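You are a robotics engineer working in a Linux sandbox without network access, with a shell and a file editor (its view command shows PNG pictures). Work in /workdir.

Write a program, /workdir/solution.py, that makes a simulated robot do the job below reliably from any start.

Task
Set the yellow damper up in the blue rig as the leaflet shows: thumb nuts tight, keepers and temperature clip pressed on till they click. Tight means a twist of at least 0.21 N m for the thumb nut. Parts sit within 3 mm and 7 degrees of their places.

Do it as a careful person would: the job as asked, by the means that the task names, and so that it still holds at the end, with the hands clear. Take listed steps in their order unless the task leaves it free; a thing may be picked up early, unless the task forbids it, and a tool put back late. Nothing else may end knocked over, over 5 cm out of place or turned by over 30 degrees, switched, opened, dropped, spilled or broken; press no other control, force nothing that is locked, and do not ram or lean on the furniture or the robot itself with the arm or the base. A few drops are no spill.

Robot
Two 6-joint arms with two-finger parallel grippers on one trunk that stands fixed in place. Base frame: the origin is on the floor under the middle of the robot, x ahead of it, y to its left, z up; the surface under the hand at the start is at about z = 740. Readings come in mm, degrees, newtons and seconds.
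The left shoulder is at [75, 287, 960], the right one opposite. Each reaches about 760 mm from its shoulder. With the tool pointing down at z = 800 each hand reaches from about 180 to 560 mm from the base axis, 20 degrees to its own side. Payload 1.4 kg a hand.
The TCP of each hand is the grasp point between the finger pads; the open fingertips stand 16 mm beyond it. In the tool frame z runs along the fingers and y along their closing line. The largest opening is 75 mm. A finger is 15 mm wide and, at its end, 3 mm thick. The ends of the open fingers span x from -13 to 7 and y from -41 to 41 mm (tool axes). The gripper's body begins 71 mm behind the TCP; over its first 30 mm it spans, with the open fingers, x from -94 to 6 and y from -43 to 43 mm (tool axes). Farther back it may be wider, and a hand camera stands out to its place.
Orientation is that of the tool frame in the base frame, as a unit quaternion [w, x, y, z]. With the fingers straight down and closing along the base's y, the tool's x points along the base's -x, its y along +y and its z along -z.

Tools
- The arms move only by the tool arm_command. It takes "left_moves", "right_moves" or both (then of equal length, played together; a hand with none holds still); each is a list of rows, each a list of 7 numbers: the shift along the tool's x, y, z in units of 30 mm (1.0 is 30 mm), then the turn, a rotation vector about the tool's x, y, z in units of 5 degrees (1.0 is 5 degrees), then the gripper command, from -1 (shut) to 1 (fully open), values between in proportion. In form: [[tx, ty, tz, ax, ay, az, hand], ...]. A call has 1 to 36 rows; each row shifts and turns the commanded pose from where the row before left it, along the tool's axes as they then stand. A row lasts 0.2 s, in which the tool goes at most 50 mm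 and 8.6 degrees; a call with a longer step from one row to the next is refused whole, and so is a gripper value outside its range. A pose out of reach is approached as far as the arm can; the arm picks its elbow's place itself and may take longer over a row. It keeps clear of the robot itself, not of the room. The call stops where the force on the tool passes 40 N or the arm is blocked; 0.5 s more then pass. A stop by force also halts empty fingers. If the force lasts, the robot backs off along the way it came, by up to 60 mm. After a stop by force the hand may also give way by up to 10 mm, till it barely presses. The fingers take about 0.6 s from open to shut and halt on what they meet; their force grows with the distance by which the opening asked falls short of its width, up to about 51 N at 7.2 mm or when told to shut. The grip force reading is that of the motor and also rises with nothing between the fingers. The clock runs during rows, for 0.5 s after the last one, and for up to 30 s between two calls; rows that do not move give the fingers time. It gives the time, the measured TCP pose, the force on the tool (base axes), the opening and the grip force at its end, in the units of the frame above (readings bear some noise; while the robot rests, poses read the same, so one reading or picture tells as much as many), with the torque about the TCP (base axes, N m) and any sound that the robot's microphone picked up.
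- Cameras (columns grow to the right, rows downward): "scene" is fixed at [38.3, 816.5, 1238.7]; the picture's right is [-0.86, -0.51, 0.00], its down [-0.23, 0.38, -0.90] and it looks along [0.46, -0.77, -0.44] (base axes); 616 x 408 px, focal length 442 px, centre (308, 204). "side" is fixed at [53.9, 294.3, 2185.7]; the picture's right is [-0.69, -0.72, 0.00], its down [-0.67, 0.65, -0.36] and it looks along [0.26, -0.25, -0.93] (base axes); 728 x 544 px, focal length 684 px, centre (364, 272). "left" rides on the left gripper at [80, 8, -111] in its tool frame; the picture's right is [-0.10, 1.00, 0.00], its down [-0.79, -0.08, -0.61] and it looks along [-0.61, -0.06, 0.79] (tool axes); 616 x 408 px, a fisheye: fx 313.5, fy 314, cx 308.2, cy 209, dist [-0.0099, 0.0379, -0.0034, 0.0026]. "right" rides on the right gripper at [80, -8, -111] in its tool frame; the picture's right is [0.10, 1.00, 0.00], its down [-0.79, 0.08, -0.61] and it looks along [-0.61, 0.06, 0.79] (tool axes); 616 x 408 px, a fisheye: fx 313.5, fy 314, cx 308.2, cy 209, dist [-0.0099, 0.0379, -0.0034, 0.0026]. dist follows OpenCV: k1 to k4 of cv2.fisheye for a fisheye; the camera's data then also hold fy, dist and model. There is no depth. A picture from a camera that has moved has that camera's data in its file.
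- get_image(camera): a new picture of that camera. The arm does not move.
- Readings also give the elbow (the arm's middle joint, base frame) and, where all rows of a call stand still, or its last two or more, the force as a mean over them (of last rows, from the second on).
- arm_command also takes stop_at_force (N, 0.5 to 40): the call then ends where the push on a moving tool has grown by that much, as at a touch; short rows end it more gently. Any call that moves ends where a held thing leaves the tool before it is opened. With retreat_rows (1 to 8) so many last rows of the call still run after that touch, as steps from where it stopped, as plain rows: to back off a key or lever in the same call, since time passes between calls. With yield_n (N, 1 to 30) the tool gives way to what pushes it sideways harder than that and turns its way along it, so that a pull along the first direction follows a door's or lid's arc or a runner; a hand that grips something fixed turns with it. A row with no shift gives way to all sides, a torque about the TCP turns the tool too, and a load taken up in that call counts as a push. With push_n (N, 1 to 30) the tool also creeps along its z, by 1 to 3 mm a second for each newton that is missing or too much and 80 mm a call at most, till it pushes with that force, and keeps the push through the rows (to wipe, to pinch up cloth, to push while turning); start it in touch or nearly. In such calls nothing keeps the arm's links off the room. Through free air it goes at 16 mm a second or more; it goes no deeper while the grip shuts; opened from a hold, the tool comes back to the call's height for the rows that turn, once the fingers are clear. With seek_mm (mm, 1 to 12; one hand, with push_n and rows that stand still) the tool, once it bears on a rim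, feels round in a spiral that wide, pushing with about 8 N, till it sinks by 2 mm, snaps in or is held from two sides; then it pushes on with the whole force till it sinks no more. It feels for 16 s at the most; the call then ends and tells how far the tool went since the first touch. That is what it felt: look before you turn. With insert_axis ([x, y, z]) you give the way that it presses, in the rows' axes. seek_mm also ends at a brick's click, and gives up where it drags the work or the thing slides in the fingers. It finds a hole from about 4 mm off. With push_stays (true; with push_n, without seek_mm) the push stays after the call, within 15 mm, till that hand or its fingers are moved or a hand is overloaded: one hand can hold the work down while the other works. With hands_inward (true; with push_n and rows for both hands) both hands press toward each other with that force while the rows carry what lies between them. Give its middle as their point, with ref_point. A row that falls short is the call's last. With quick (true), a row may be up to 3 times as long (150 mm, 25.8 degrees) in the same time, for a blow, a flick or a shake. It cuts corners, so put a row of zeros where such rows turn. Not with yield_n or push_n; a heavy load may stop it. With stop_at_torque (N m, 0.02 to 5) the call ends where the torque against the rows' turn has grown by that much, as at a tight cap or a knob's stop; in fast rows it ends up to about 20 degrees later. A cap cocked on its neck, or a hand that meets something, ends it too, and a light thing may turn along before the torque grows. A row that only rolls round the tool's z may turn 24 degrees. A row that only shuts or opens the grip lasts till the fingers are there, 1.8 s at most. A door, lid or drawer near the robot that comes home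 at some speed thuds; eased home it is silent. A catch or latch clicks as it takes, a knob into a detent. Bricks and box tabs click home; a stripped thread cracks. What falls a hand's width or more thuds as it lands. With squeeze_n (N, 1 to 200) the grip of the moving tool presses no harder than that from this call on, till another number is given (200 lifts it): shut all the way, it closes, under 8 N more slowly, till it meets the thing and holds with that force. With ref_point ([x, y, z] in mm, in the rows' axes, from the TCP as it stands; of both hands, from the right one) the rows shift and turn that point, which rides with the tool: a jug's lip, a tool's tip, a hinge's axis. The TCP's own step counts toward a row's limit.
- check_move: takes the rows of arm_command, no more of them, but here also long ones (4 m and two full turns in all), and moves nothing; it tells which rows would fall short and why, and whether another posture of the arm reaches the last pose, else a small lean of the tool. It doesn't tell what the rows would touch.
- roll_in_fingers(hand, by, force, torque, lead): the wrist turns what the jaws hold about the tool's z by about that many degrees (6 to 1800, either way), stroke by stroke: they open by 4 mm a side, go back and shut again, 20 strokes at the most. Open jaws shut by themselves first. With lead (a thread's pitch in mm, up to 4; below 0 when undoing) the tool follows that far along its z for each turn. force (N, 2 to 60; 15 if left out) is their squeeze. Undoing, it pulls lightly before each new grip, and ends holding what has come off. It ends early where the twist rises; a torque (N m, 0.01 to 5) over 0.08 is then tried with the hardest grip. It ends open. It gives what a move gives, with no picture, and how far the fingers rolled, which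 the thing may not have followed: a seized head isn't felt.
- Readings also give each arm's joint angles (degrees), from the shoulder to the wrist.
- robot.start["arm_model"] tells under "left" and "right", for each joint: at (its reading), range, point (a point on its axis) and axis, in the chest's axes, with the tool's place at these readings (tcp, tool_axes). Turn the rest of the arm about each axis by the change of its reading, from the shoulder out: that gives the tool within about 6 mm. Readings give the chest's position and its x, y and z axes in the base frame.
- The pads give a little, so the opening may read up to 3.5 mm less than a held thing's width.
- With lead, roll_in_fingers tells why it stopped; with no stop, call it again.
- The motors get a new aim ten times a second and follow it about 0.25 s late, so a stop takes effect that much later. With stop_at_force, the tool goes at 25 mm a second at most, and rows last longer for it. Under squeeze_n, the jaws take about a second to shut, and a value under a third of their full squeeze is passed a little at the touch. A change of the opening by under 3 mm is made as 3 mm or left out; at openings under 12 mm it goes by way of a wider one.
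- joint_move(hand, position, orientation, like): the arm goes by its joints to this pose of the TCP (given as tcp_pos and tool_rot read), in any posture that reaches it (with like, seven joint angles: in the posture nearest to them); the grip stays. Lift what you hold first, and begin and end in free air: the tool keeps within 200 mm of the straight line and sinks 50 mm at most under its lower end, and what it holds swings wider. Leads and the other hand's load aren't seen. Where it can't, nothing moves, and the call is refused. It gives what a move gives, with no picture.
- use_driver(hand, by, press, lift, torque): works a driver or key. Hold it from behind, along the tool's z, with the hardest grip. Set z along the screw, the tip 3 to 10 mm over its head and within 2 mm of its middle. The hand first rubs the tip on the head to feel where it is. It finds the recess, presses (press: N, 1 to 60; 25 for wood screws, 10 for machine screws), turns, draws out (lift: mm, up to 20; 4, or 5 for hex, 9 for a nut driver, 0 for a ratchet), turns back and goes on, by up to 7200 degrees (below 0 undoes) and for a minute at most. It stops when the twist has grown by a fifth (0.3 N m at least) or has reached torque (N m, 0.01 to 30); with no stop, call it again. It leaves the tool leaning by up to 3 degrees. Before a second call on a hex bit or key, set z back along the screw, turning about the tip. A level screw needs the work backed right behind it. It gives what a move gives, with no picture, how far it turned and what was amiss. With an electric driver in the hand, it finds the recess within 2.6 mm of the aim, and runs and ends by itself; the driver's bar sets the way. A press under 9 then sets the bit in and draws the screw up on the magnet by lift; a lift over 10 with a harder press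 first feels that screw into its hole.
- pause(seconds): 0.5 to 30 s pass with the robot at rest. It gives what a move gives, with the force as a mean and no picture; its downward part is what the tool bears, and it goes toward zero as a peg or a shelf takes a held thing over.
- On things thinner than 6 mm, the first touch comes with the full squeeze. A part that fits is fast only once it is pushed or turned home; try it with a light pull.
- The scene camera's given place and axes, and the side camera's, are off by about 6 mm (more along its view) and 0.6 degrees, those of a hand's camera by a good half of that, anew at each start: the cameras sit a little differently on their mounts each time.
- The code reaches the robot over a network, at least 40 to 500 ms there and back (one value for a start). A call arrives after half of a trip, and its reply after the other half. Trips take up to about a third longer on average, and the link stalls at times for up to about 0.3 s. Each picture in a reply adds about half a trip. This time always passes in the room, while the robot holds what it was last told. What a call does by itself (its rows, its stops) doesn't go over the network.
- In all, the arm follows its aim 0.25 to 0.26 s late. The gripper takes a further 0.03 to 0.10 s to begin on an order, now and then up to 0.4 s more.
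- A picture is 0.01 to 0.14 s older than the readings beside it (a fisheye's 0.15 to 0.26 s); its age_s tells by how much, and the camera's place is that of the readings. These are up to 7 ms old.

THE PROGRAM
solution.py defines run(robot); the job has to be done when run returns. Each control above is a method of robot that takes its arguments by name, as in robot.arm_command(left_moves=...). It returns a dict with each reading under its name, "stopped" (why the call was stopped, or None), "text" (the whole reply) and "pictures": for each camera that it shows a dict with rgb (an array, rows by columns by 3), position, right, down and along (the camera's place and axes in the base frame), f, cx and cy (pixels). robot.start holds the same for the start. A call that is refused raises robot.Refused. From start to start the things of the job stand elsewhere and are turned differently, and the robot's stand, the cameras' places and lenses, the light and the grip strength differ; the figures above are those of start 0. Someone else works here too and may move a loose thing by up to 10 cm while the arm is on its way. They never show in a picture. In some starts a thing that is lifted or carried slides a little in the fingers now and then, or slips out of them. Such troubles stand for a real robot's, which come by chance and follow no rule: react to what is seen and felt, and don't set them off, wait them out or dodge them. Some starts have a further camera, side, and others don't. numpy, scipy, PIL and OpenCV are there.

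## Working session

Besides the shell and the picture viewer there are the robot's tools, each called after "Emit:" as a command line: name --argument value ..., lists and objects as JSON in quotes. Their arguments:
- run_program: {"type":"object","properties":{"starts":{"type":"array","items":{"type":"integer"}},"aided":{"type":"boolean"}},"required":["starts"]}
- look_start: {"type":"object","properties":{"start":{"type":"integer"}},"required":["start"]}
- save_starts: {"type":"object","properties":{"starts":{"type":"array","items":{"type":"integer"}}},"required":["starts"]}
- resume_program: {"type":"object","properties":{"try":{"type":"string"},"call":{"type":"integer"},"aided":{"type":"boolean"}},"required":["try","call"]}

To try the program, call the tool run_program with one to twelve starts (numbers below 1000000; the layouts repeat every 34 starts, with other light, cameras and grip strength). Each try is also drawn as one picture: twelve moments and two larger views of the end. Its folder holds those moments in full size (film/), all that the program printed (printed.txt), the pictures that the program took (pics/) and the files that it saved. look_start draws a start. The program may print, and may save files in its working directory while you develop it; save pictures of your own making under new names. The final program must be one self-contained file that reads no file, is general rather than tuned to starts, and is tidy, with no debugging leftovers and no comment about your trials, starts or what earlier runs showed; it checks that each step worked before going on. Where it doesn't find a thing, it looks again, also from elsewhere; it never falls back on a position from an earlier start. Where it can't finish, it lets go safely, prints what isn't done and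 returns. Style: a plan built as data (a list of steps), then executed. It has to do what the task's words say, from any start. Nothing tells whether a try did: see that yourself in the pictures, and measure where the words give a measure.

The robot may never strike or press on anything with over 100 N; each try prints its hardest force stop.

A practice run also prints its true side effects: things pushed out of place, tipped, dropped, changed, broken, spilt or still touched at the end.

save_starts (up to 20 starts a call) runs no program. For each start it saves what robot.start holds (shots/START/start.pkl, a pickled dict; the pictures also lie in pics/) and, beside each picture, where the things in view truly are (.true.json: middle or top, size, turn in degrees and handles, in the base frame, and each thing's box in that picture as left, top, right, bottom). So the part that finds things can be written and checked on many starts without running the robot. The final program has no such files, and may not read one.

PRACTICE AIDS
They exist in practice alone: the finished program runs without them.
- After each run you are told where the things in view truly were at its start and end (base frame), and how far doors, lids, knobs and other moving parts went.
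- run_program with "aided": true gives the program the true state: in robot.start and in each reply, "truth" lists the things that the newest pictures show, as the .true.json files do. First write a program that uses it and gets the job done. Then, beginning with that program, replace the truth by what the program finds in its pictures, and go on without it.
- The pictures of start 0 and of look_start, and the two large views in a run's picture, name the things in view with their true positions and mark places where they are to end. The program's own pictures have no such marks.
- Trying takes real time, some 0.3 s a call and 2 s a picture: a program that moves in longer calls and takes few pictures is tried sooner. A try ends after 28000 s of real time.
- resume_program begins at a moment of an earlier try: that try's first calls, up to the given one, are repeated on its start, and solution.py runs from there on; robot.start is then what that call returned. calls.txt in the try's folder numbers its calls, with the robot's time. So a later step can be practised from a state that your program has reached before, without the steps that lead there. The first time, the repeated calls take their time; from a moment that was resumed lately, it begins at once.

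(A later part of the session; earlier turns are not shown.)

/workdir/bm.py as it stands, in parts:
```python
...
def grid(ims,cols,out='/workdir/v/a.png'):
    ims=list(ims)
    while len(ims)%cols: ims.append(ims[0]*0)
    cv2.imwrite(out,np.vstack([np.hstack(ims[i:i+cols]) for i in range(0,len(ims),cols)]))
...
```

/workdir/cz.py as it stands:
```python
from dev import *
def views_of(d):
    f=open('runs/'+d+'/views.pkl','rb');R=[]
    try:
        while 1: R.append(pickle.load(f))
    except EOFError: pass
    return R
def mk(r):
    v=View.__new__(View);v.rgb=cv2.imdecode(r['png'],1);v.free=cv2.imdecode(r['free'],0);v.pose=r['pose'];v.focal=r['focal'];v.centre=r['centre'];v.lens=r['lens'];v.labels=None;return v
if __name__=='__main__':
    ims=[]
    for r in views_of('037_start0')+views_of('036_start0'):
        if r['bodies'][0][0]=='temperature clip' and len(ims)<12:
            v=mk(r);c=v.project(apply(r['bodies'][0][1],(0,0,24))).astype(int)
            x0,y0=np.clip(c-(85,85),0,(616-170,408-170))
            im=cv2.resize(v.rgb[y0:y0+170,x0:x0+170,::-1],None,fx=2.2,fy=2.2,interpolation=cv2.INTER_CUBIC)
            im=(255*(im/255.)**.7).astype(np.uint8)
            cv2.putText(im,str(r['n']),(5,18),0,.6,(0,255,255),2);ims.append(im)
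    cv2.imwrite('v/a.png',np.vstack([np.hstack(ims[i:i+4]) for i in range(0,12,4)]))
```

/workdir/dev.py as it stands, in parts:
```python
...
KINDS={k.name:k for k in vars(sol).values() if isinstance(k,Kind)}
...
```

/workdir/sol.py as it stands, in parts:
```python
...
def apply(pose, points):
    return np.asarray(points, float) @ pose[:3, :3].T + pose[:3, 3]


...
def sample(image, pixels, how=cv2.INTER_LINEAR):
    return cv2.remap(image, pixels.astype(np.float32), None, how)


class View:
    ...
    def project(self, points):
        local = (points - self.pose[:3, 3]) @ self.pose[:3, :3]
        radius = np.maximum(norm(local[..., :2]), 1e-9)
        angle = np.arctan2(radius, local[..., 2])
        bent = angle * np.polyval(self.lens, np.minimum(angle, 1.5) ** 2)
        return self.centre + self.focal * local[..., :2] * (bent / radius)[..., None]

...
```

View /workdir/runs/050_start161/film.png

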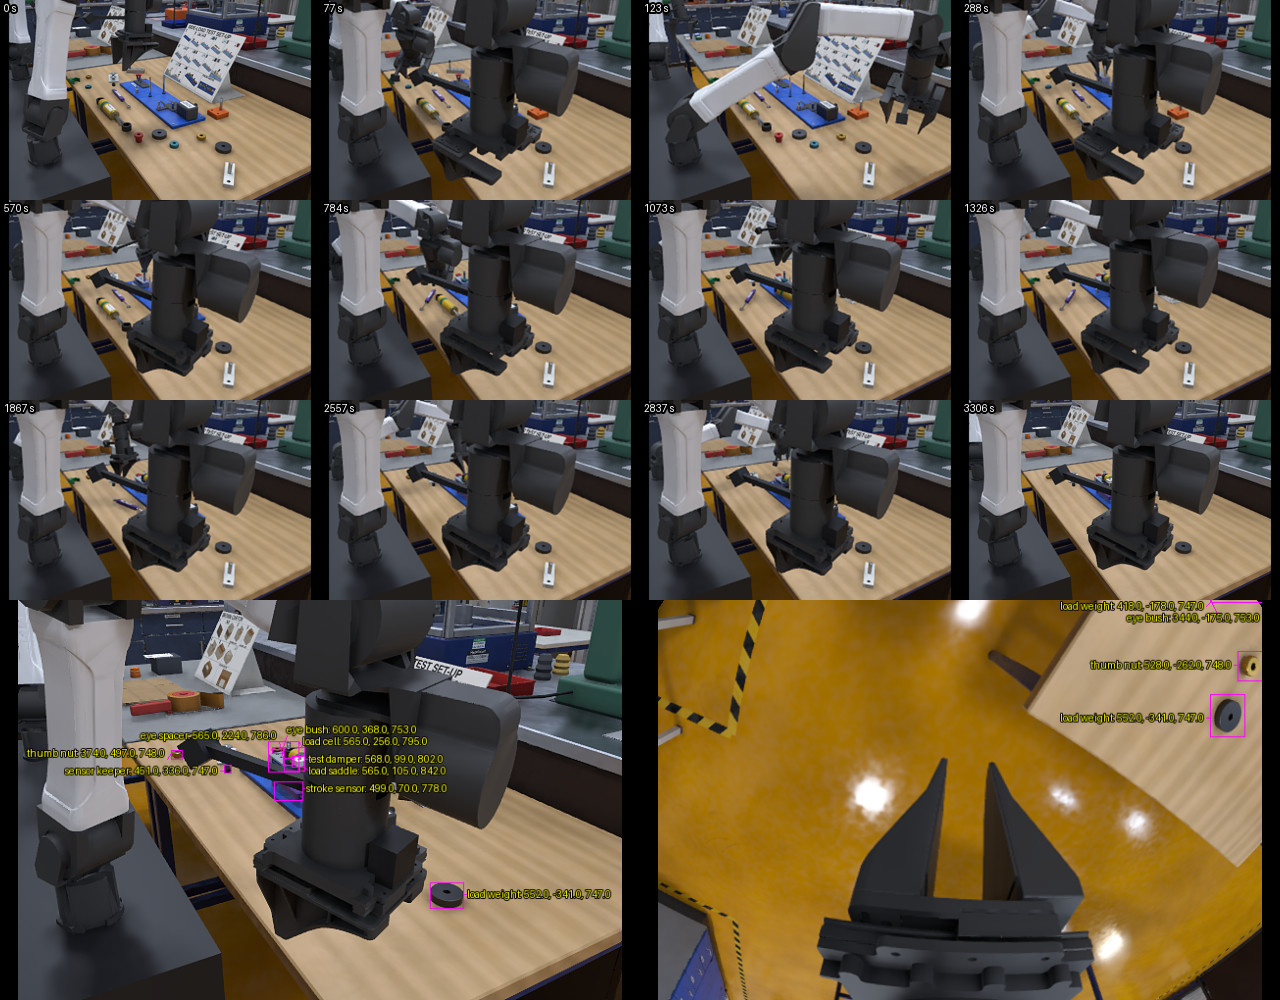

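```bash
cd /workdir && cat t_v.py bm.py | head -80; awk '/STEP 4 /{f=1} f{print} /STEP 11/{exit}' runs/050_start160/log.txt | grep -E "SETBACK|again|drag|aside|^\[[0-9 ]+\] ==|STEP|made out" | cut -c1-330
```

```text
from bm import *
from cz import views_of,mk
import sys
def sheet(d,n0,n1,half=45,k=3,cols=5,tags=('held','pick look','after')):
    ims=[]
    for r in views_of(d):
        if n0<=r['n']<=n1 and r['tag'] in tags:
            v=mk(r);name,p=r['bodies'][0];s=KINDS[name].shape;c=v.project(apply(p,s.middle)).astype(int);x0,y0=np.clip(c-half,0,(616-2*half,408-2*half))
            im=draw(v,[(s,p)],k)[y0*k:(y0+2*half)*k,x0*k:(x0+2*half)*k].copy();cv2.putText(im,'%d %s %.2f'%(r['n'],r['tag'][:4],r['support']),(5,20),0,.6,(0,255,255),2);ims.append(im)
    grid(ims[:15],cols)
if __name__=='__main__': sheet(sys.argv[1],*map(int,sys.argv[2:]))
import os,sys,glob,json
os.environ['OMP_NUM_THREADS']='1'
from dev import *
import dev
class R: start={};Refused=Exception
MID={'load cell':(0,31,35.5),'crosshead':(0,-12.5,35.5),'damper':(0,0,18),'spacer':(0,0,6),'bush':(0,0,13.5),'washer':(0,0,1.5),'weight':(0,0,7),'sensor':(0,0,8),'saddle':(0,0,22.5),'thumb nut':(0,0,8),'keeper':(0,0,7.5)}
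sol.note=lambda *a:None
def rest(path):
    cwd=os.getcwd();path=os.path.abspath(path);os.chdir('/tmp');b=restore(R,path);os.chdir(cwd);return b
def load(d):
    b=rest(d+'/c0.pkl');sv=pickle.load(open(d+'/sv.pkl','rb'));st=sv[-1];views=[]
    for r in sv[:-1]:
        h=next(h for h in b.hands if h.name==r['hand']);p=dict(st['pictures'][h.name]);p['rgb']=cv2.imdecode(r['png'],1)
        v=View(p,h.pose_at(r['links'])@h.mount);v.hand,v.links=h,r['links'];h.width=75;h.hide_fingers(v);views.append(v)
    return b,views
def truth(s):
    T={}
    for f in glob.glob(f'/workdir/shots/{s%34}/pics/*.true.json'):
        for t in json.load(open(f))['things']: T[(t['name'],tuple(t['centre']))]=t
    return list(T.values())
def start_of(d): return int(d.rstrip('/').split('start')[-1])
def origin(b):
    o=-np.mean([apply(h.base,shoulder(h.side))[:2]-shoulder(h.side)[:2] for h in b.hands],0)
    return np.round((o-(15,27.8))/50)*50+(15,27.8)
def errors(b,s):
    o=np.r_[origin(b),740];out=[]
    for t in truth(s):
        k=next(k for k,n in TRUE.items() if n==t['name']);c=[x for x in b.loose if x.kind.name==k]
        if not c: out.append((k,999,0));continue
        x=min(c,key=lambda x:norm(apply(x.pose,MID[k])+o-t['centre']))
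        out.append((k,norm((apply(x.pose,MID[k])+o-t['centre'])),wrap(yaw_of(x.pose)-t['yaw']-90,360/x.kind.symmetry)*(x.kind.symmetry<5)))
    return out
def mosaic(views,area=((-300,400),(-600,600)),z=5,cell=1.0):
    P=cells(np.array(area),z,cell);acc=np.zeros(P.shape);W=np.zeros(P.shape[:2])
    for v in views:
        px=v.project(P);t=v.pose[:3,3]-P;w=(300**2*t[...,2]/norm(t)**3)**6*sample(v.free,px,cv2.INTER_NEAREST)
        acc+=sample(v.rgb,px)*w[...,None];W+=w
    return (acc/(W[...,None]+1e-30)).astype(np.uint8)[...,::-1].copy()
def overlay(b,views,area=((-300,400),(-600,600)),cell=1.0):
    im=mosaic(views,area,5,cell)
    for t in b.loose+b.placed:
        for p in apply(t.pose,t.kind.shape.points[::2]):
            cv2.circle(im,(int((p[1]-area[1][0])/cell),int((p[0]-area[0][0])/cell)),0,(255,0,255))
    return im[::-1,::-1].copy()
def draw(v,bodies,k=2,col=(255,0,255),im=None):
    if im is None: im=cv2.resize(v.rgb[...,::-1].copy(),None,fx=k,fy=k,interpolation=cv2.INTER_CUBIC)
    for u in v.project(v.visible_edges(bodies)[0]): cv2.circle(im,tuple(((u+.5)*k*16-8).astype(int)),10,col,-1,cv2.LINE_AA,4)
    return im
def grid(ims,cols,out='/workdir/v/a.png'):
    ims=list(ims)
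    while len(ims)%cols: ims.append(ims[0]*0)
    cv2.imwrite(out,np.vstack([np.hstack(ims[i:i+cols]) for i in range(0,len(ims),cols)]))
def report(b,d):
    e=errors(b,start_of(d))
    print(d,origin(b),'missing',[k.name for k in b.missing()],'bad',[(k,round(x,1),round(y)) for k,x,y in e if x>2.5 or abs(y)>2],'leaflet',[(t.pose[:2,3].round(),round(yaw_of(t.pose))) for t in b.loose if t.kind is LEAFLET],flush=True)
if __name__=='__main__':
    for d in sorted(sum([glob.glob('runs/'+a) for a in sys.argv[2:]],[]),key=start_of):
        if sys.argv[1]=='saved': b=rest(d+'/c0.pkl')
        else: b,views=load(d);b.loose=[];b.take_stock(views,TOP)
        report(b,d)
[522 1007] STEP 4 ok cpu 61.51 [([513.0, 98.0, 802.0], -90.0, 180, [784.0, 820.0])]
[522 1007] == sensor on its studs left 4.86 16 True 0.00 pitch -5.00 at [ 0.  5. 13.] [-176.5   -67.43    0.  ]
[533 1027] SETBACK forced drop
[573 1095] made out [(array([-47.36,  10.42,  28.71]), 61, 0.41, 0.92), (array([-51.08,  10.46,  26.51]), 119, 0.41, 0.93), (array([-50.36,  30.05,  22.  ]), 90, 0.27, 0.74), (array([-47.36,  10.44,  28.7 ]), 61, 0.41, 0.92), (array([-48.67,   4.64,  24.37]), 159, 0.42, 0.84), (array([-48.71,  23.2 ,  23.71]), 159, 0.37, 0.79)]
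[573 1095] again sensor [(array([-51.08,  10.46,  26.51]), 119)] [([466.0, 66.0, 766.0], -90.0, 112, [753.0, 780.0])]
[573 1095] == sensor on its studs left 136.56 5 False 0.00 pitch 14.11 at [  5.   -34.     8.17] [-42.34 -12.37  31.95]
[582 1140] SETBACK the fingers didn't shut on it as they should
[621 1211] made out [(array([-48.83,   9.37,  23.99]), 0, 0.45, 0.82), (array([-50.95,   9.07,  22.  ]), 90, 0.38, 0.9), (array([-49.  ,   9.23,  20.63]), 179, 0.48, 0.81), (array([-52.05,  31.06,  22.  ]), 90, 0.36, 0.84), (array([-49.07,   9.41,  20.84]), 178, 0.46, 0.8), (array([-48.82,   9.35,  23.99]), 0, 0.45, 0.82)]
[621 1211] again sensor [(array([-49.  ,   9.23,  20.63]), 179)] [([467.0, 64.0, 763.0], -87.0, 179, [754.0, 772.0])]
[621 1211] == sensor on its studs left 199.70 5 False 0.00 pitch -3.72 at [  2.35 -34.     3.59] [-48.09 -13.6   30.88]
[639 1264] SETBACK the fingers didn't shut on it as they should
[679 1339] made out [(array([ 45.33, -75.1 ,  20.35]), 156, 0.44, 0.19)]
[691 1370] made out [(array([-48.6 ,   8.96,  23.99]), 0, 0.5, 0.81), (array([-48.78,   9.25,  20.6 ]), 179, 0.49, 0.8), (array([-48.83,   9.16,  24.82]), 1, 0.52, 0.8), (array([-48.84,   9.25,  20.72]), 179, 0.49, 0.8), (array([-51.47,  29.  ,  22.  ]), 90, 0.36, 0.79), (array([-48.59,   8.94,  23.99]), 0, 0.5, 0.81)]
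[691 1370] again sensor [(array([-48.83,   9.16,  24.82]), 1)] [([467.0, 64.0, 763.0], -87.0, 179, [754.0, 772.0])]
[691 1370] == sensor on its studs right 9.88 16 True 0.00 pitch 34.44 at [ 0.  5. 13.] [-47.42 -13.86  15.05]
[704 1420] SETBACK it isn't where it was
[745 1510] made out [(array([ 43.31, -68.36,  23.49]), 17, 0.22, 0.11)]
[757 1535] made out [(array([-48.75,   8.9 ,  23.99]), 0, 0.5, 0.86), (array([-48.84,   8.82,  20.52]), 179, 0.51, 0.86), (array([-46.65,   9.24,  22.  ]), 90, 0.36, 0.91), (array([-48.89,   9.09,  24.86]), 1, 0.52, 0.86), (array([-49.43,  20.25,  20.44]), 179, 0.44, 0.81), (array([-45.75,   5.17,  22.  ]), 90, 0.34, 0.88)]
[757 1535] again sensor [(array([-48.89,   9.09,  24.86]), 1)] [([467.0, 64.0, 763.0], -87.0, 179, [754.0, 772.0])]
[757 1535] == sensor on its studs left 12.19 16 True 0.00 pitch 5.47 at [ 0.  5. 13.] [-47.59 -13.92  15.06]
[771 1571] SETBACK forced drop
[811 1639] made out [(array([-48.37,  -5.71,  22.  ]), 90, 0.42, 0.9), (array([-52.59,  -5.75,  22.  ]), 90, 0.42, 0.89), (array([-50.14, -11.97,  20.1 ]), 179, 0.47, 0.78), (array([-50.55,  -5.83,  23.99]), 0, 0.41, 0.79), (array([-51.13,   4.28,  20.05]), 179, 0.48, 0.73), (array([-48.36,  -5.81,  22.  ]), 90, 0.42, 0.9)]
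[811 1639] again sensor [(array([-50.14, -11.97,  20.1 ]), 179)] [([466.0, 49.0, 762.0], -87.0, 90, [754.0, 770.0])]
[811 1639] == sensor on its studs left 225.60 5 False 0.00 pitch 9.77 at [  1.71 -34.     3.3 ] [-48.88 -34.83  30.26]
[835 1698] SETBACK it had to be tipped over
[863 1741] made out [(array([-241.26,   13.65,    4.21]), 180, 0.53, 0.76), (array([-241.77,   13.99,    9.99]), 0, 0.54, 0.79), (array([-241.94,   23.2 ,    4.21]), 180, 0.5, 0.7), (array([-239.56,   13.7 ,    8.  ]), 90, 0.4, 0.83), (array([-239.79,   -5.28,    4.21]), 180, 0.43, 0.68), (array([-241.26,   13.64,    4.21]), 180
[863 1741] again sensor [(array([-241.77,   13.99,    9.99]), 0)] []
[863 1741] == sensor on its studs right 10.76 16 True 0.00 pitch 35.00 at [ 0.  5. 13.] [-240.08   -8.91   -0.  ]
[951 1900] STEP 11 ok cpu 195.79 [([449.0, 70.0, 778.0], -90.0, 180, [770.0, 786.0])]
```

```bash
cd /workdir && cat src/h_find.py
```

```text
# ---------------------------------------------------------------- finding things on the table

# Redness and yellowness of each colour, and their spreads, with the wood scaled to WOOD.
WOOD = np.array([200, 170, 135], np.float32)
COLOURS = {"wood": (0.18, 0.29, 0.07, 0.075), "grey": (-0.01, -0.07, 0.08, 0.10), "black": (-0.01, -0.07, 0.08, 0.10),
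           "teal": (-0.40, -0.32, 0.13, 0.13), "red": (0.78, 0.52, 0.2, 0.2),
           "yellow": (0.18, 0.62, 0.10, 0.16), "purple": (0.17, -0.55, 0.12, 0.15),
           "green": (-0.55, 0.18, 0.22, 0.2), "blue": (-0.45, -0.95, 0.2, 0.22)}
TOP = np.array([[-285.0, 260.0], [-580.0, 580.0]])  # the part of the table where things can be
BEHIND_LEAFLET = Shape().box((0, 300), (-212, 212), (0, 30))
CELL = 2.0


def cells(area, z, cell=CELL):
    return np.stack(np.meshgrid(np.arange(*area[0], cell), np.arange(*area[1], cell), z, indexing="ij"), -1)[:, :, 0]


def is_inside(area, pose):
    return np.all((area[:, 0] < pose[:2, 3]) & (pose[:2, 3] < area[:, 1]))


def wood_colour(views):
    points = cells(TOP - ((0, 120), (0, 0)), 0.0, 20).reshape(-1, 3)
    points = points[RIG.distance(points) > 20]
    near = [points[view.sees(points) & (norm(points - view.pose[:3, 3]) < 450)] for view in views]
    return np.median(np.vstack([sample(view.rgb, view.project(own)[None])[0]
                                for view, own in zip(views, near) if len(own)]), 0).astype(np.float32)


def sort_colours(view):
    """For each pixel the index of its colour."""
    if view.labels is None:
        red, green, blue = cv2.split(cv2.GaussianBlur(view.rgb, (0, 0), 0.7) * (WOOD / view.hand.wood))
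        light = (red + green + blue) / 3 + 4
        redness, yellowness = (red - green) / light, ((red + green) / 2 - blue) / light
        misfits = [((redness - r) / dr) ** 2 + ((yellowness - y) / dy) ** 2 + np.float32(2 * np.log(dr * dy))
                   for r, y, dr, dy in COLOURS.values()]
        view.labels = np.argmin(misfits, 0).astype(np.uint8)
        grey, black = (list(COLOURS).index(colour) for colour in GREYS)
        view.labels[(view.labels == grey) & (light < 0.75 * WOOD.mean())] = black
    return view.labels


def colour_share(views, thing, others):
    """How much of a thing has its own colours in the views."""
    labels = []
    for view in views:
        points = view.unhidden(apply(thing.pose, skin_of(thing.kind.shape, 2.0)), others)
        if len(points):
            labels.extend(sample(sort_colours(view), view.project(points)[None], cv2.INTER_NEAREST)[0])
    return np.isin(labels, [list(COLOURS).index(colour) for colour in thing.kind.colours]).sum() / max(len(labels), 1)


class ColourMap:
    """The share of each colour that the views show at one level over a floor: the table or a higher top."""

    def __init__(self, views, area, floor, level):
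        self.points, self.floor, self.level, self.ruled_out = cells(area, floor + level), floor, level, 0
        votes = np.zeros((len(COLOURS),) + self.points.shape[:2], np.float32)
        rows, columns = np.indices(votes.shape[1:])
        for view in views:
            pixels, toward = view.project(self.points), view.pose[:3, 3] - self.points
            weight = (300 ** 2 * toward[..., 2] / norm(toward) ** 3) ** 2 * sample(view.free, pixels, cv2.INTER_NEAREST)
            weight *= np.where(sample(view.rgb, pixels).max(-1) > 245, 0.1, 1)  # glare has no colour
            votes[sample(sort_colours(view), pixels, cv2.INTER_NEAREST), rows, columns] += weight
        self.shares = dict(zip(COLOURS, votes / (votes.sum(0) + 1e-3)))
        self.borne, self.open = np.full(rows.shape, floor == 0), np.full(rows.shape, True)

    def rule_out(self, bodies):
        """Marks the cells that the known bodies carry, and rules out those in and about them."""
        for shape, pose in bodies[self.ruled_out:]:
            shape, margin = BEHIND_LEAFLET if shape is LEAFLET.shape else shape, 0 if shape is RIG else 3
            near = norm(self.points[..., :2] - pose[:2, 3]) < shape.reach + margin
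            local = apply(inverse(pose), self.points[near] * (1, 1, 0))
            under, *gaps = [shape.distance(local + (self.floor + z) * pose[2, :3]) for z in (-1, 3.7, 10, 18)]
            self.borne[near] |= under < 0
            self.open[near] &= np.min(gaps, 0) > margin
        self.ruled_out = len(bodies)

    def matches(self, kind, rest, count):
        """The likeliest poses of a kind, as (score, pose), the best first."""
        share = sum(self.shares[colour] for colour in kind.colours) * (self.borne & self.open)
        corners = apply(rest, kind.shape.points)
        centred = shifted(rest, np.r_[-(corners.min(0) + corners.max(0))[:2] / 2, self.floor])
        half = CELL * np.ceil(norm(np.ptp(corners[:, :2], axis=0)) / 2 / CELL + 5)
        levels = np.arange(0, corners[:, 2].max(), 3) if Thing(kind, rest).tumbled else [self.level]
        slices = [cells([(-half, half + 1)] * 2, self.floor + z) for z in levels]
        gaps = np.min([kind.shape.distance(apply(inverse(centred), points)) for points in slices], 0)
        core, halo = gaps < 0, (gaps > 2) & (gaps < 9)
        template = (core / core.sum() - halo / halo.sum()).astype(np.float32)
        period = kind.period(rest)
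        yaws = np.linspace(0, period, int(period / min(15, 500 / half)), endpoint=False)
        scores = np.array([cv2.filter2D(share, -1, cv2.warpAffine(
            template, cv2.getRotationMatrix2D((half / CELL,) * 2, yaw, 1), template.shape),
            borderType=cv2.BORDER_REPLICATE) for yaw in yaws])
        found = []
        while len(found) < count and scores.max() > 0.25:
            index, row, column = np.unravel_index(scores.argmax(), scores.shape)
            found.append((scores.max(), flat(*self.points[row, column, :2], 0, yaws[index]) @ centred))
            alike = np.abs(wrap(yaws - yaws[index], period)) < 45
            scores[alike, max(row - 8, 0):row + 9, max(column - 8, 0):column + 9] = 0
        return found


def closest_views(views, thing, count=4):
    points = apply(thing.pose, thing.kind.shape.points[::4])
    merits = [view.sees(points).mean() / np.mean(norm(points - view.pose[:3, 3])) for view in views]
    return [views[index] for index in np.argsort(merits)[::-1][:count] if merits[index] > 0]


def settle(views, thing, others=(), reaches=(8, 4, 2, 2), spread=6.0):
    """Fits a thing that lies on a level top to the views; returns the fit."""
    spreads = spread * np.array([1, 1, 0, 0, 0, thing.spin])
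    fit = fit_edges(views, [thing.body], thing.pose[:3, 3], spreads, others, reaches)
    thing.pose = nudged(thing.pose, fit.step)
    return fit


def settle_any_way_round(views, thing, others):
    """Fits a thing in each of the poses in which its outline is about the same; returns the best support."""
    points = thing.kind.shape.points
    middle, best = frame((points.min(0) + points.max(0)) / 2), (0.0, thing.pose)
    for move in (frame(), *thing.kind.lookalikes * (not thing.tumbled)):
        turned = Thing(thing.kind, thing.pose @ middle @ move @ inverse(middle))
        settle(views, turned, others, (12, 6))
        best = max(best, (settle(views, turned, others, spread=3).support, turned.pose), key=lambda pair: pair[0])
    support, thing.pose = best
    return support


def leanings(thing, terrain):
    """A thing tilted in many ways, and each time set down on what is under it."""
    for tilt, way in itertools.product((15, 30, 45), range(0, 360, 45)):
        pose = nudged(thing.pose, np.r_[np.zeros(3), tilt * turn(Z, way) @ X], thing.middle)
        yield Thing(thing.kind, shifted(pose, -terrain.headroom(apply(pose, skin_of(thing.kind.shape, 2.0)), 0) * Z))


def settle_freely(views, thing, others, reaches):
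    """Fits a thing to the views, however it is turned; returns the support."""
    extent = np.ptp(thing.kind.shape.points, axis=0) / 2
    spread = np.r_[3, 3, 3, 200 / np.maximum(np.roll(extent, 1), np.roll(extent, 2))]
    fit = fit_edges(views, [thing.body], thing.middle, covariance(spread, thing.pose), others, reaches)
    thing.pose = nudged(thing.pose, fit.step, thing.middle)
    return fit.support


def can_lie_so(thing, terrain):
    """Whether a thing neither sinks in nor floats, and is no farther over than it can fall."""
    skin = apply(thing.pose, skin_of(thing.kind.shape, 2.0))
    sinks = np.mean(skin[:, 2] < terrain.heights[terrain.index(skin)] - 2) > 0.05
    most_tilt = max([80, *map(tilt_of, thing.kind.tumbles)]) + 15
    return not sinks and terrain.headroom(skin, 2) < 2 and tilt_of(thing.pose) < most_tilt


def settle_leaning(views, thing, others, terrain):
    """Fits a thing that may lean on something, and keeps that pose if it is clearly better. Returns the support."""
    best = settle(views, thing, others, (4, 2, 2), 2).support
    bar, tries = best + 0.08, [Thing(thing.kind, thing.pose), *leanings(thing, terrain)]
    supports = [settle_freely(views, one, others, (12, 6)) for one in tries]
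    for one in [tries[0], *(tries[index] for index in np.argsort(supports)[-4:])]:
        support = settle_freely(views, one, others, (6, 4, 2, 2))
        if support > bar and can_lie_so(one, terrain):
            thing.pose, best, bar = one.pose, support, support
    return best


class Seeker:
    """Seeks things in an area that views show, beside the bodies that are known."""

    def __init__(self, views, area, known):
        self.views, self.area, self.known, self.maps = views, area, list(known), {}

    def colour_map(self, floor, level):
        if (floor, level) not in self.maps:
            self.maps[floor, level] = ColourMap(self.views, self.area, floor, level)
        self.maps[floor, level].rule_out(self.known)
        return self.maps[floor, level]

    def candidates(self, kind, matches, least_support):
        """The things that fit the views near these (score, pose), the likeliest first."""
        ranked = []
        for score, pose in matches:
            thing = Thing(kind, pose)
            support = settle_any_way_round(closest_views(self.views, thing), thing, self.known)
            if support > least_support and score > 0.35:
                ranked.append((support * np.sqrt(score), thing))
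                note("candidate", kind.name, thing.middle, tilt_of(thing.pose), yaw_of(thing.pose), float(score), support)
        return [thing for _, thing in sorted(ranked, key=lambda pair: -pair[0])]

    def resting(self, wanted):
        """Finds things of the wanted kinds (one entry for each thing) that rest on the table, the plainest first."""
        found, missing = [], list(wanted)
        for least_support in (0.45, 0.38, 0.3):
            for kind in list(dict.fromkeys(missing)):
                colour_map, count = self.colour_map(0.0, kind.level), missing.count(kind) + 4
                matches = [match for rest in kind.rests for match in colour_map.matches(kind, rest, count)]
                for thing in self.candidates(kind, matches, least_support):
                    if kind in missing and not any(thing.overlaps(other) for other in found):
                        found.append(thing), missing.remove(kind), self.known.append(thing.body)
        return found

    def fallen(self, kind, perches, least_support):
        """What may be a part that lies any way up on the table or another level top, or at one of the perches."""
        matches = [(0.6, pose) for pose in perches]
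        for floor, rest in itertools.product((0.0, STAND_TOP, PLATE_TOP, DRIVE_TOP), kind.rests + kind.tumbles):
            level = 6 * round(apply(rest, kind.shape.middle)[2] / 6) if Thing(kind, rest).tumbled else kind.level
            matches += self.colour_map(floor, level).matches(kind, rest, 4)
        matches = [(score, pose) for score, pose in matches if is_inside(self.area + (8, -8), pose)]
        return self.candidates(kind, matches, least_support)
```

```bash
cd /workdir && cat > t_sv.py <<'E'
from bm import *
from cz import views_of,mk
ims=[]
for d,n0,n1 in (('050_start160',505,533),('050_start160',860,951),('050_start154',698,710),('050_start154',737,750),('050_start154',874,890),('050_start165',655,671)):
    k=0
    for r in views_of(d):
        if n0<=r['n']<=n1 and r['tag'] in('pick look',) and r['bodies'][0][0]=='sensor' and k<1:
            v=mk(r);name,p=r['bodies'][0];s=KINDS[name].shape;im=cv2.resize(v.rgb[...,::-1].copy(),None,fx=1,fy=1);cv2.putText(im,'%s %d'%(d[-3:],r['n']),(5,20),0,.6,(0,255,255),2);ims.append(im);k+=1
grid(ims,2)
E
python t_sv.py
```

```text
(no output)
```

View /workdir/v/a.png

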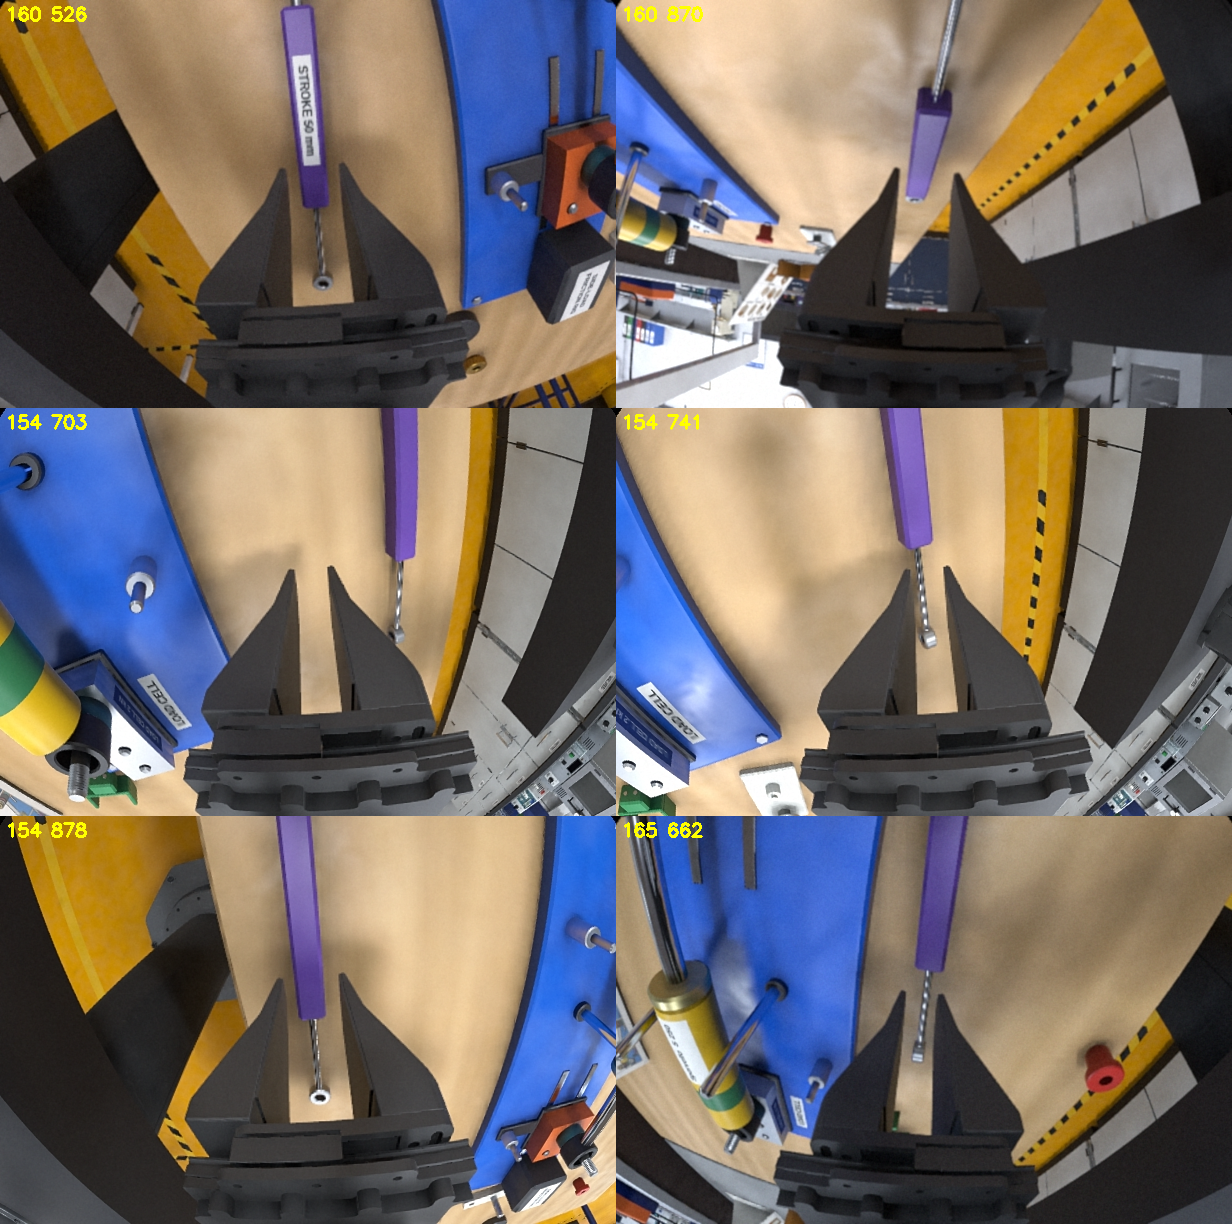

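```bash
cd /workdir && cat src/c_shape.py; sed -n 1,158p src/e_view.py; cat t_f4.py
```

```text
# ---------------------------------------------------------------- shapes

class Shape:
    """Boxes and cylinders, with the edges of them that show in a picture."""

    def __init__(self, spacing=2.0):
        self.spacing = spacing
        self.boxes, self.cylinders, self.outlines = [], [], []
        self.points, self.tangents = np.zeros((0, 3)), np.zeros((0, 3))

    def _add(self, points, tangents):
        self.points = np.vstack([self.points, points])
        self.tangents = np.vstack([self.tangents, np.broadcast_to(tangents, points.shape)])
        return self

    def _along(self, length):
        count = max(2, int(length / self.spacing))
        return (np.arange(count) + 0.5) / count

    def line(self, start, end):
        start, span = np.array(start, float), np.subtract(end, start)
        return self._add(start + self._along(norm(span))[:, None] * span, span / norm(span))

    def path(self, corners):
        for start, end in zip(corners, corners[1:]):
            self.line(start, end)
        return self

    def rectangle(self, xs, ys, z):
        return self.path([(xs[i], ys[j], z) for i, j in ((0, 0), (1, 0), (1, 1), (0, 1), (0, 0))])

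    def circle(self, centre, radius, axis=2):
        angles = 2 * np.pi * self._along(max(2 * np.pi * radius, 12 * self.spacing))[:, None]
        u, v = np.eye(3)[(axis + 1) % 3], np.eye(3)[(axis + 2) % 3]
        return self._add(centre + radius * (u * np.cos(angles) + v * np.sin(angles)),
                         v * np.cos(angles) - u * np.sin(angles))

    def box(self, xs, ys, zs, edges="top sides"):
        self.boxes.append(np.array([xs, ys, zs], float).T)
        if "top" in edges:
            self.rectangle(xs, ys, zs[1])
        if "foot" in edges:
            self.rectangle(xs, ys, zs[0])
        if "sides" in edges:
            for x, y in itertools.product(xs, ys):
                self.line((x, y, zs[0]), (x, y, zs[1]))
        return self

    def cylinder(self, centre, radius, span, edges="top sides", axis=2):
        """centre: the two coordinates across the axis; span: the two ends along it."""
        foot, top = (np.insert(np.array(centre, float), axis, end) for end in span)
        self.cylinders.append((foot, radius, span[1] - span[0], axis))
        if "top" in edges:
            self.circle(top, radius, axis)
        if "foot" in edges:
            self.circle(foot, radius, axis)
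        if "sides" in edges:
            self.outlines.append((foot + self._along(span[1] - span[0])[:, None] * (top - foot),
                                  radius, np.eye(3)[axis]))
        return self

    @property
    def reach(self):
        """How far the shape goes from its origin."""
        return norm(self.points).max()

    @property
    def middle(self):
        return self.points.mean(0)

    def edges(self, eye):
        """Points and tangents of all edges, with the cylinders' outlines as seen from eye."""
        points, tangents = [self.points], [self.tangents]
        for spine, radius, axis in self.outlines:
            toward = eye - spine[0]
            toward = toward - (toward @ axis) * axis
            distance = norm(toward)
            if distance > 1.5 * radius:
                cosine = radius / distance
                across = np.cross(axis, toward) * np.sqrt(1 - cosine ** 2)
                for side in (1, -1):
                    points.append(spine + (toward * cosine + side * across) * cosine)
                    tangents.append(np.broadcast_to(axis, spine.shape))
        return np.vstack(points), np.vstack(tangents)

    def hides(self, eye, points, grow=-0.25):
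        """Which of the points lie behind the solids, grown by a margin, as seen from eye."""
        rays = points - eye
        rays = np.where(np.abs(rays) < 1e-9, 1e-9, rays)
        hidden = np.zeros(len(points), bool)
        for low, high in self.boxes:
            first, second = (low - grow - eye) / rays, (high + grow - eye) / rays
            enter, leave = np.minimum(first, second).max(1), np.maximum(first, second).min(1)
            hidden |= (enter < leave) & (enter < 1) & (leave > 0)
        for foot, radius, length, axis in self.cylinders:
            across = [(axis + 1) % 3, (axis + 2) % 3]
            start, step = (eye - foot)[across], rays[:, across]
            a, b = (step * step).sum(1), step @ start
            root = np.sqrt(np.maximum(b * b - a * (start @ start - (radius + grow) ** 2), 0))
            first = (foot[axis] - grow - eye[axis]) / rays[:, axis]
            second = (foot[axis] + length + grow - eye[axis]) / rays[:, axis]
            enter = np.maximum(np.minimum(first, second), (-b - root) / a)
            leave = np.minimum(np.maximum(first, second), (-b + root) / a)
            hidden |= (enter < leave) & (enter < 1) & (leave > 0)
        return hidden

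    def skin(self, spacing):
        """Points all over the solids' surfaces."""
        def steps(low, high):
            return np.linspace(low, high, int(np.ceil((high - low) / spacing)) + 1)

        faces = []
        for box, axis in itertools.product(self.boxes, range(3)):
            lines = [box[:, axis] if other == axis else steps(*box[:, other]) for other in range(3)]
            faces.append(np.stack(np.meshgrid(*lines), -1).reshape(-1, 3))
        for foot, radius, length, axis in self.cylinders:
            rims = [(radius, along) for along in steps(0, length)]
            rims += itertools.product(steps(0, radius)[:-1], (0, length))
            for size, along in rims:
                angles = steps(0, 2 * np.pi * size) / max(size, 1e-9)
                faces.append(foot + np.insert(size * np.c_[np.cos(angles), np.sin(angles)], axis, along, 1))
        return np.vstack(faces)

    def distance(self, points):
        """How far each point is from the solids (negative inside)."""
        nearest = np.full(points.shape[:-1], np.inf)
        gaps = [np.maximum(low - points, points - high) for low, high in self.boxes]
        for foot, radius, length, axis in self.cylinders:
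            offset = points - foot
            gaps.append(np.stack([norm(np.delete(offset, axis, -1)) - radius,
                                  np.abs(offset[..., axis] - length / 2) - length / 2], -1))
        for gap in gaps:
            nearest = np.minimum(nearest, norm(np.maximum(gap, 0)) + np.minimum(gap.max(-1), 0))
        return nearest


@functools.cache
def skin_of(shape, spacing):
    return shape.skin(spacing).astype(np.float32)


# ---------------------------------------------------------------- pictures and edge fitting

TONES = np.array([[0.25, 1, 0.5], [0.5, -1, 0.5], [0.25, 0, -1]], np.float32)  # light, red, yellow


def given_camera_pose(picture):
    axes = np.array([picture["right"], picture["down"], picture["along"]], float).T
    return frame(picture["position"], Rotation.from_matrix(axes).as_matrix())


def sample(image, pixels, how=cv2.INTER_LINEAR):
    return cv2.remap(image, pixels.astype(np.float32), None, how)


class View:
    """A picture of a hand camera; pose is the camera's (x right, y down, z along)."""

    def __init__(self, picture, pose):
        self.pose = pose
        self.rgb = np.ascontiguousarray(picture["rgb"], np.uint8)
        self.focal = np.array([picture["f"], picture.get("fy", picture["f"])])
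        self.centre = np.array([picture["cx"], picture["cy"]])
        self.lens = np.r_[np.asarray(picture["dist"], float)[::-1], 1.0]
        self.free = np.zeros(self.rgb.shape[:2], np.uint8)
        self.free[4:-4, 4:-4] = 1
        self.hand = self.links = self.labels = None

    def project(self, points):
        local = (points - self.pose[:3, 3]) @ self.pose[:3, :3]
        radius = np.maximum(norm(local[..., :2]), 1e-9)
        angle = np.arctan2(radius, local[..., 2])
        bent = angle * np.polyval(self.lens, np.minimum(angle, 1.5) ** 2)
        return self.centre + self.focal * local[..., :2] * (bent / radius)[..., None]

    def rays(self, pixels):
        """The pixels' directions in the camera's axes."""
        offset = (np.asarray(pixels, float) - self.centre) / self.focal
        bent = np.maximum(norm(offset), 1e-9)
        angle = bent
        for _ in range(8):
            angle = bent / np.polyval(self.lens, angle ** 2)
        return np.concatenate([offset * (np.sin(angle) / bent)[..., None], np.cos(angle)[..., None]], -1)

    def blank_out(self, points, margin):
        """Marks what the points' hull covers as not showing the scene."""
        hull = cv2.convexHull(self.project(points).round().astype(np.int32))
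        cv2.fillPoly(self.free, [hull], 0)
        cv2.polylines(self.free, [hull], True, 0, 2 * margin + 1)

    def sees(self, points):
        return sample(self.free, self.project(points)[None], cv2.INTER_NEAREST)[0] > 0

    def hidden(self, points, bodies, grow):
        """Which of the points lie behind any of bodies = [(shape, pose)], grown by a margin."""
        hidden = np.zeros(len(points), bool)
        for shape, pose in bodies:
            back = inverse(pose)
            hidden[~hidden] = shape.hides(apply(back, self.pose[:3, 3]), apply(back, points[~hidden]), grow)
        return hidden

    def unhidden(self, points, bodies):
        """Those of the points that are in the picture and not behind the bodies."""
        points = points[self.sees(points)]
        return points[~self.hidden(points, bodies, -0.25)]

    def visible_edges(self, bodies, others=(), behind=None):
        """Edge points and tangents of bodies that nothing hides. behind: only those that this body would hide."""
        eye = self.pose[:3, 3]
        found = [(shape.edges(apply(inverse(pose), eye)), pose) for shape, pose in bodies]
        points = np.vstack([apply(pose, edge[0]) for edge, pose in found])
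        tangents = np.vstack([edge[1] @ pose[:3, :3].T for edge, pose in found])
        keep = self.sees(points)
        if behind:
            keep[keep] = self.hidden(points[keep], [behind], -1.2)
        for group, grow in ((bodies, -0.25), (others, 1.5)):
            keep[keep] = ~self.hidden(points[keep], group, grow)
        return points[keep], tangents[keep]

    def edge_profiles(self, points, tangents, reach):
        """For each edge point: its normal's gradient by the point's place, and the contrast
        at half-pixel steps along that normal."""
        pixels = self.project(points)
        slopes = np.stack([(self.project(points + 0.1 * axis) - pixels) / 0.1 for axis in np.eye(3)], -1)
        along = np.einsum("nij,nj->ni", slopes, tangents)
        along /= np.maximum(norm(along), 1e-9)[:, None]
        normals = along[:, ::-1] * (1, -1)
        steps = np.arange(-2 * reach - 4, 2 * reach + 5) / 2
        places = pixels[:, None] + steps[:, None] * normals[:, None]
        tones = sum(sample(self.rgb, places + side * along[:, None], cv2.INTER_CUBIC) @ TONES
                    for side in (-1.0, 0.0, 1.0)) / 3
        contrast = norm(tones[:, 3:] + tones[:, 2:-1] - tones[:, 1:-2] - tones[:, :-3]) / 2
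        contrast = (contrast[:, 1:] + contrast[:, :-1]) / (2 * tones[..., 0].mean(1, keepdims=True) + 60)
        contrast *= sample(self.free, places[:, 2:-2], cv2.INTER_NEAREST)
        return np.einsum("ni,nij->nj", normals, slopes), contrast


def on_level(eye, rays, z):
    """Where rays from eye meet the level z."""
    return eye + rays * ((z - eye[..., 2]) / np.minimum(rays[..., 2], -1e-3))[..., None]


def nearest_edges(contrast, expected, width):
    """For each profile the offset (pixels) of the likeliest edge about expected, and its strength."""
    left, middle, right = contrast[:, :-2], contrast[:, 1:-1], contrast[:, 2:]
    peaks = (middle > left) & (middle >= right) & (left > 0) & (right > 0)
    steps = (np.arange(middle.shape[1]) - middle.shape[1] // 2) / 2
    offsets = steps + (right - left) / np.maximum(2 * middle - left - right, 1e-6) / 4
    strength = peaks * middle ** 2 / (middle ** 2 + 0.12 ** 2)
    score = strength * np.sqrt(middle) * np.exp(-0.5 * ((steps - expected[:, None]) / width) ** 2)
    best = np.arange(len(score)), score.argmax(1)
    return np.where(peaks[best], offsets[best], 0), strength[best]


def covariance(deviations, pose=frame()):
    """The covariance of a six-part step, from its standard deviations along and about a pose's axes."""
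    axes = np.kron(np.eye(2), pose[:3, :3])
    return axes * np.maximum(deviations, 1e-3) ** 2 @ axes.T


@dataclass
class Fit:
    step: np.ndarray         # how the bodies have to be nudged
    information: np.ndarray  # inverse covariance of that step, from the pictures alone
    support: float           # share of the visible edges that the pictures confirm
    count: int               # number of visible edge points


def fit_edges(views, bodies, about, spread, others=(), reaches=(8, 4, 2, 2), behind=None):
    """Moves bodies = [(shape, pose)] as one, about a point, until their edges lie on those in
    the views. spread: standard deviations (or the covariance) of the six-part step."""
    prior = np.linalg.inv(spread if np.ndim(spread) == 2 else covariance(spread))
    step, fit = np.zeros(6), Fit(np.zeros(6), np.zeros((6, 6)), 0.0, 0)
    for reach in reaches:
        moved = [(shape, nudged(pose, step, about)) for shape, pose in bodies]
        rows, contrasts = [], []
        for view in views:
            points, tangents = view.visible_edges(moved, others, behind)
            if len(points):
                gradient, contrast = view.edge_profiles(points, tangents, reach)
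                rows.append(np.c_[gradient, np.radians(np.cross(points - about - step[:3], gradient))])
                contrasts.append(contrast)
        if sum(map(len, rows)) < 8:
            return Fit(step, np.zeros((6, 6)), 0.0, 0)
        rows, contrast, change = np.vstack(rows), np.vstack(contrasts), np.zeros(6)
        for width in np.geomspace(reach, max(reach / 3, 0.8), 4):
            offsets, strength = nearest_edges(contrast, rows @ change, width)
            for _ in range(2):
                miss = offsets - rows @ change
                weights = strength / (1 + (miss / width) ** 2) ** 2
                information = (rows.T * weights) @ rows / max(width, 1.5) ** 2
                pull = (rows.T * weights) @ offsets / max(width, 1.5) ** 2
                change = np.linalg.solve(information + prior, pull - prior @ step)
        step = difference(nudged(nudged(frame(about), step), change), frame(about))
        support = np.mean(strength / (1 + (offsets - rows @ change) ** 4))
        fit = Fit(step, information, float(support), len(rows))
    return fit


from fv import *
def pr(*a):
    if a[0] in('made out',) or a[0]=='candidate' and len(sys.argv)>2: print('  ',*a)
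sol.note=pr
CASES=(('048_start104',13,KEEPER,1258,1334,(440,404,755)),('048_start104',12,KEEPER,1098,1125,(440,404,755)),('048_start108',10,NUT,1485,1520,(578,-72,810)),('048_start112',0,LOAD_CELL,104,136,(595,226,758)),('048_start110',11,SENSOR,902,930,(414,111,748)),('048_start108',7,WASHER,427,468,(590,323,769)))
for i,(d,c,kind,n0,n1,P) in enumerate(CASES):
    if len(sys.argv)>1 and str(i) not in sys.argv[1]: continue
    b=rest('runs/%s/c%d.pkl'%(d,c));o=np.r_[origin(b),740];V=pics(b,d,n0,n1);P=np.array(P)-o
    if b.loose_ones(kind): t=max(b.loose_ones(kind),key=lambda t:t.pose[1,3]);b.loose.remove(t)
    spots = [(0, -30, 19), (0, 30, 19), *cells([(-24, 25), (-54, 55)], 8.0, 12).reshape(-1, 3)]
    perches=[stand.pose @ flat(*spot) for stand in b.loose_ones(STAND) for spot in spots if kind is WASHER]
    area=np.clip(P[:2,None]+(-130,170),TOP[:,:1],TOP[:,1:]) if i else TOP;t0=time.process_time()
    g=Seeker(V,area,b.bodies()).fallen(kind,perches,0.18)
    print(d,P,len(V),[(x.middle.round(),round(tilt_of(x.pose))) for x in g[:6]],'%.0fs'%(time.process_time()-t0));t0=time.process_time()
    V=[v for v in V if v.sees(P[None])[0]];V.sort(key=lambda v:norm(v.pose[:3,3]-P));V=[b.set_right(v) for v in V[:3]]
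    x=b.make_out(V,min(g,key=lambda t:norm(t.middle-P)),perches) if g else None
    print('  ->',x and (apply(x.pose,MID[kind.name]),tilt_of(x.pose)),'%.0fs'%(time.process_time()-t0))
    cv2.imwrite('v/f4_%d.png'%i,np.hstack([crop(v,P,[x.body] if x else [],90,2) for v in V]))
    if x:
        step=[s for s in STEPS if s.kind is kind][-1 if c in(13,10) else 0];b.loose.append(x);t0=time.process_time();p=plan_transfer(b.hands,x,step,b.terrain(x),rescue=True)
        print('  plan',p and (p.cost,p.final,p.hand.name,p.target[:3,3],tilt_of(p.target),apply(p.grasp,FINGER_END)),'%.0fs'%(time.process_time()-t0))
```

```bash
cd /workdir && cat cz.py | head -30; cat > t_lab.py <<'E'
from bm import *
from cz import views_of,mk
ims=[]
for d in ('049_start119','049_start120','049_start121','049_start123','049_start124','049_start126'):
    for name,R,ys in (('damper',18.1,(-20,110)),):
        row=[]
        for r in views_of(d):
            if r['tag'] in('pick look','after') and r['bodies'][0][0]==name and len(row)<2 and (r['tag']=='after')==len(row):
                v=mk(r);p=r['bodies'][0][1];a=np.radians(np.arange(-90,90,1.0))[:,None];y=np.arange(*ys,.33)[None]
                P=np.stack(np.broadcast_arrays(R*np.sin(a),y,18+R*np.cos(a)),-1);W=apply(p,P.reshape(-1,3)).reshape(P.shape)
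                im=sample(v.rgb,v.project(W))[...,::-1].copy()
                for yy in range(-20,110,10): im[:5,int((yy+20)/.33)]=(0,0,255)
                im[90,:10]=(0,0,255);row.append(im)
        ims+=row
grid(ims,3)
E
python t_lab.py
```

```text
from dev import *
def views_of(d):
    f=open('runs/'+d+'/views.pkl','rb');R=[]
    try:
        while 1: R.append(pickle.load(f))
    except EOFError: pass
    return R
def mk(r):
    v=View.__new__(View);v.rgb=cv2.imdecode(r['png'],1);v.free=cv2.imdecode(r['free'],0);v.pose=r['pose'];v.focal=r['focal'];v.centre=r['centre'];v.lens=r['lens'];v.labels=None;return v
if __name__=='__main__':
    ims=[]
    for r in views_of('037_start0')+views_of('036_start0'):
        if r['bodies'][0][0]=='temperature clip' and len(ims)<12:
            v=mk(r);c=v.project(apply(r['bodies'][0][1],(0,0,24))).astype(int)
            x0,y0=np.clip(c-(85,85),0,(616-170,408-170))
            im=cv2.resize(v.rgb[y0:y0+170,x0:x0+170,::-1],None,fx=2.2,fy=2.2,interpolation=cv2.INTER_CUBIC)
            im=(255*(im/255.)**.7).astype(np.uint8)
            cv2.putText(im,str(r['n']),(5,18),0,.6,(0,255,255),2);ims.append(im)
    cv2.imwrite('v/a.png',np.vstack([np.hstack(ims[i:i+4]) for i in range(0,12,4)]))
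```

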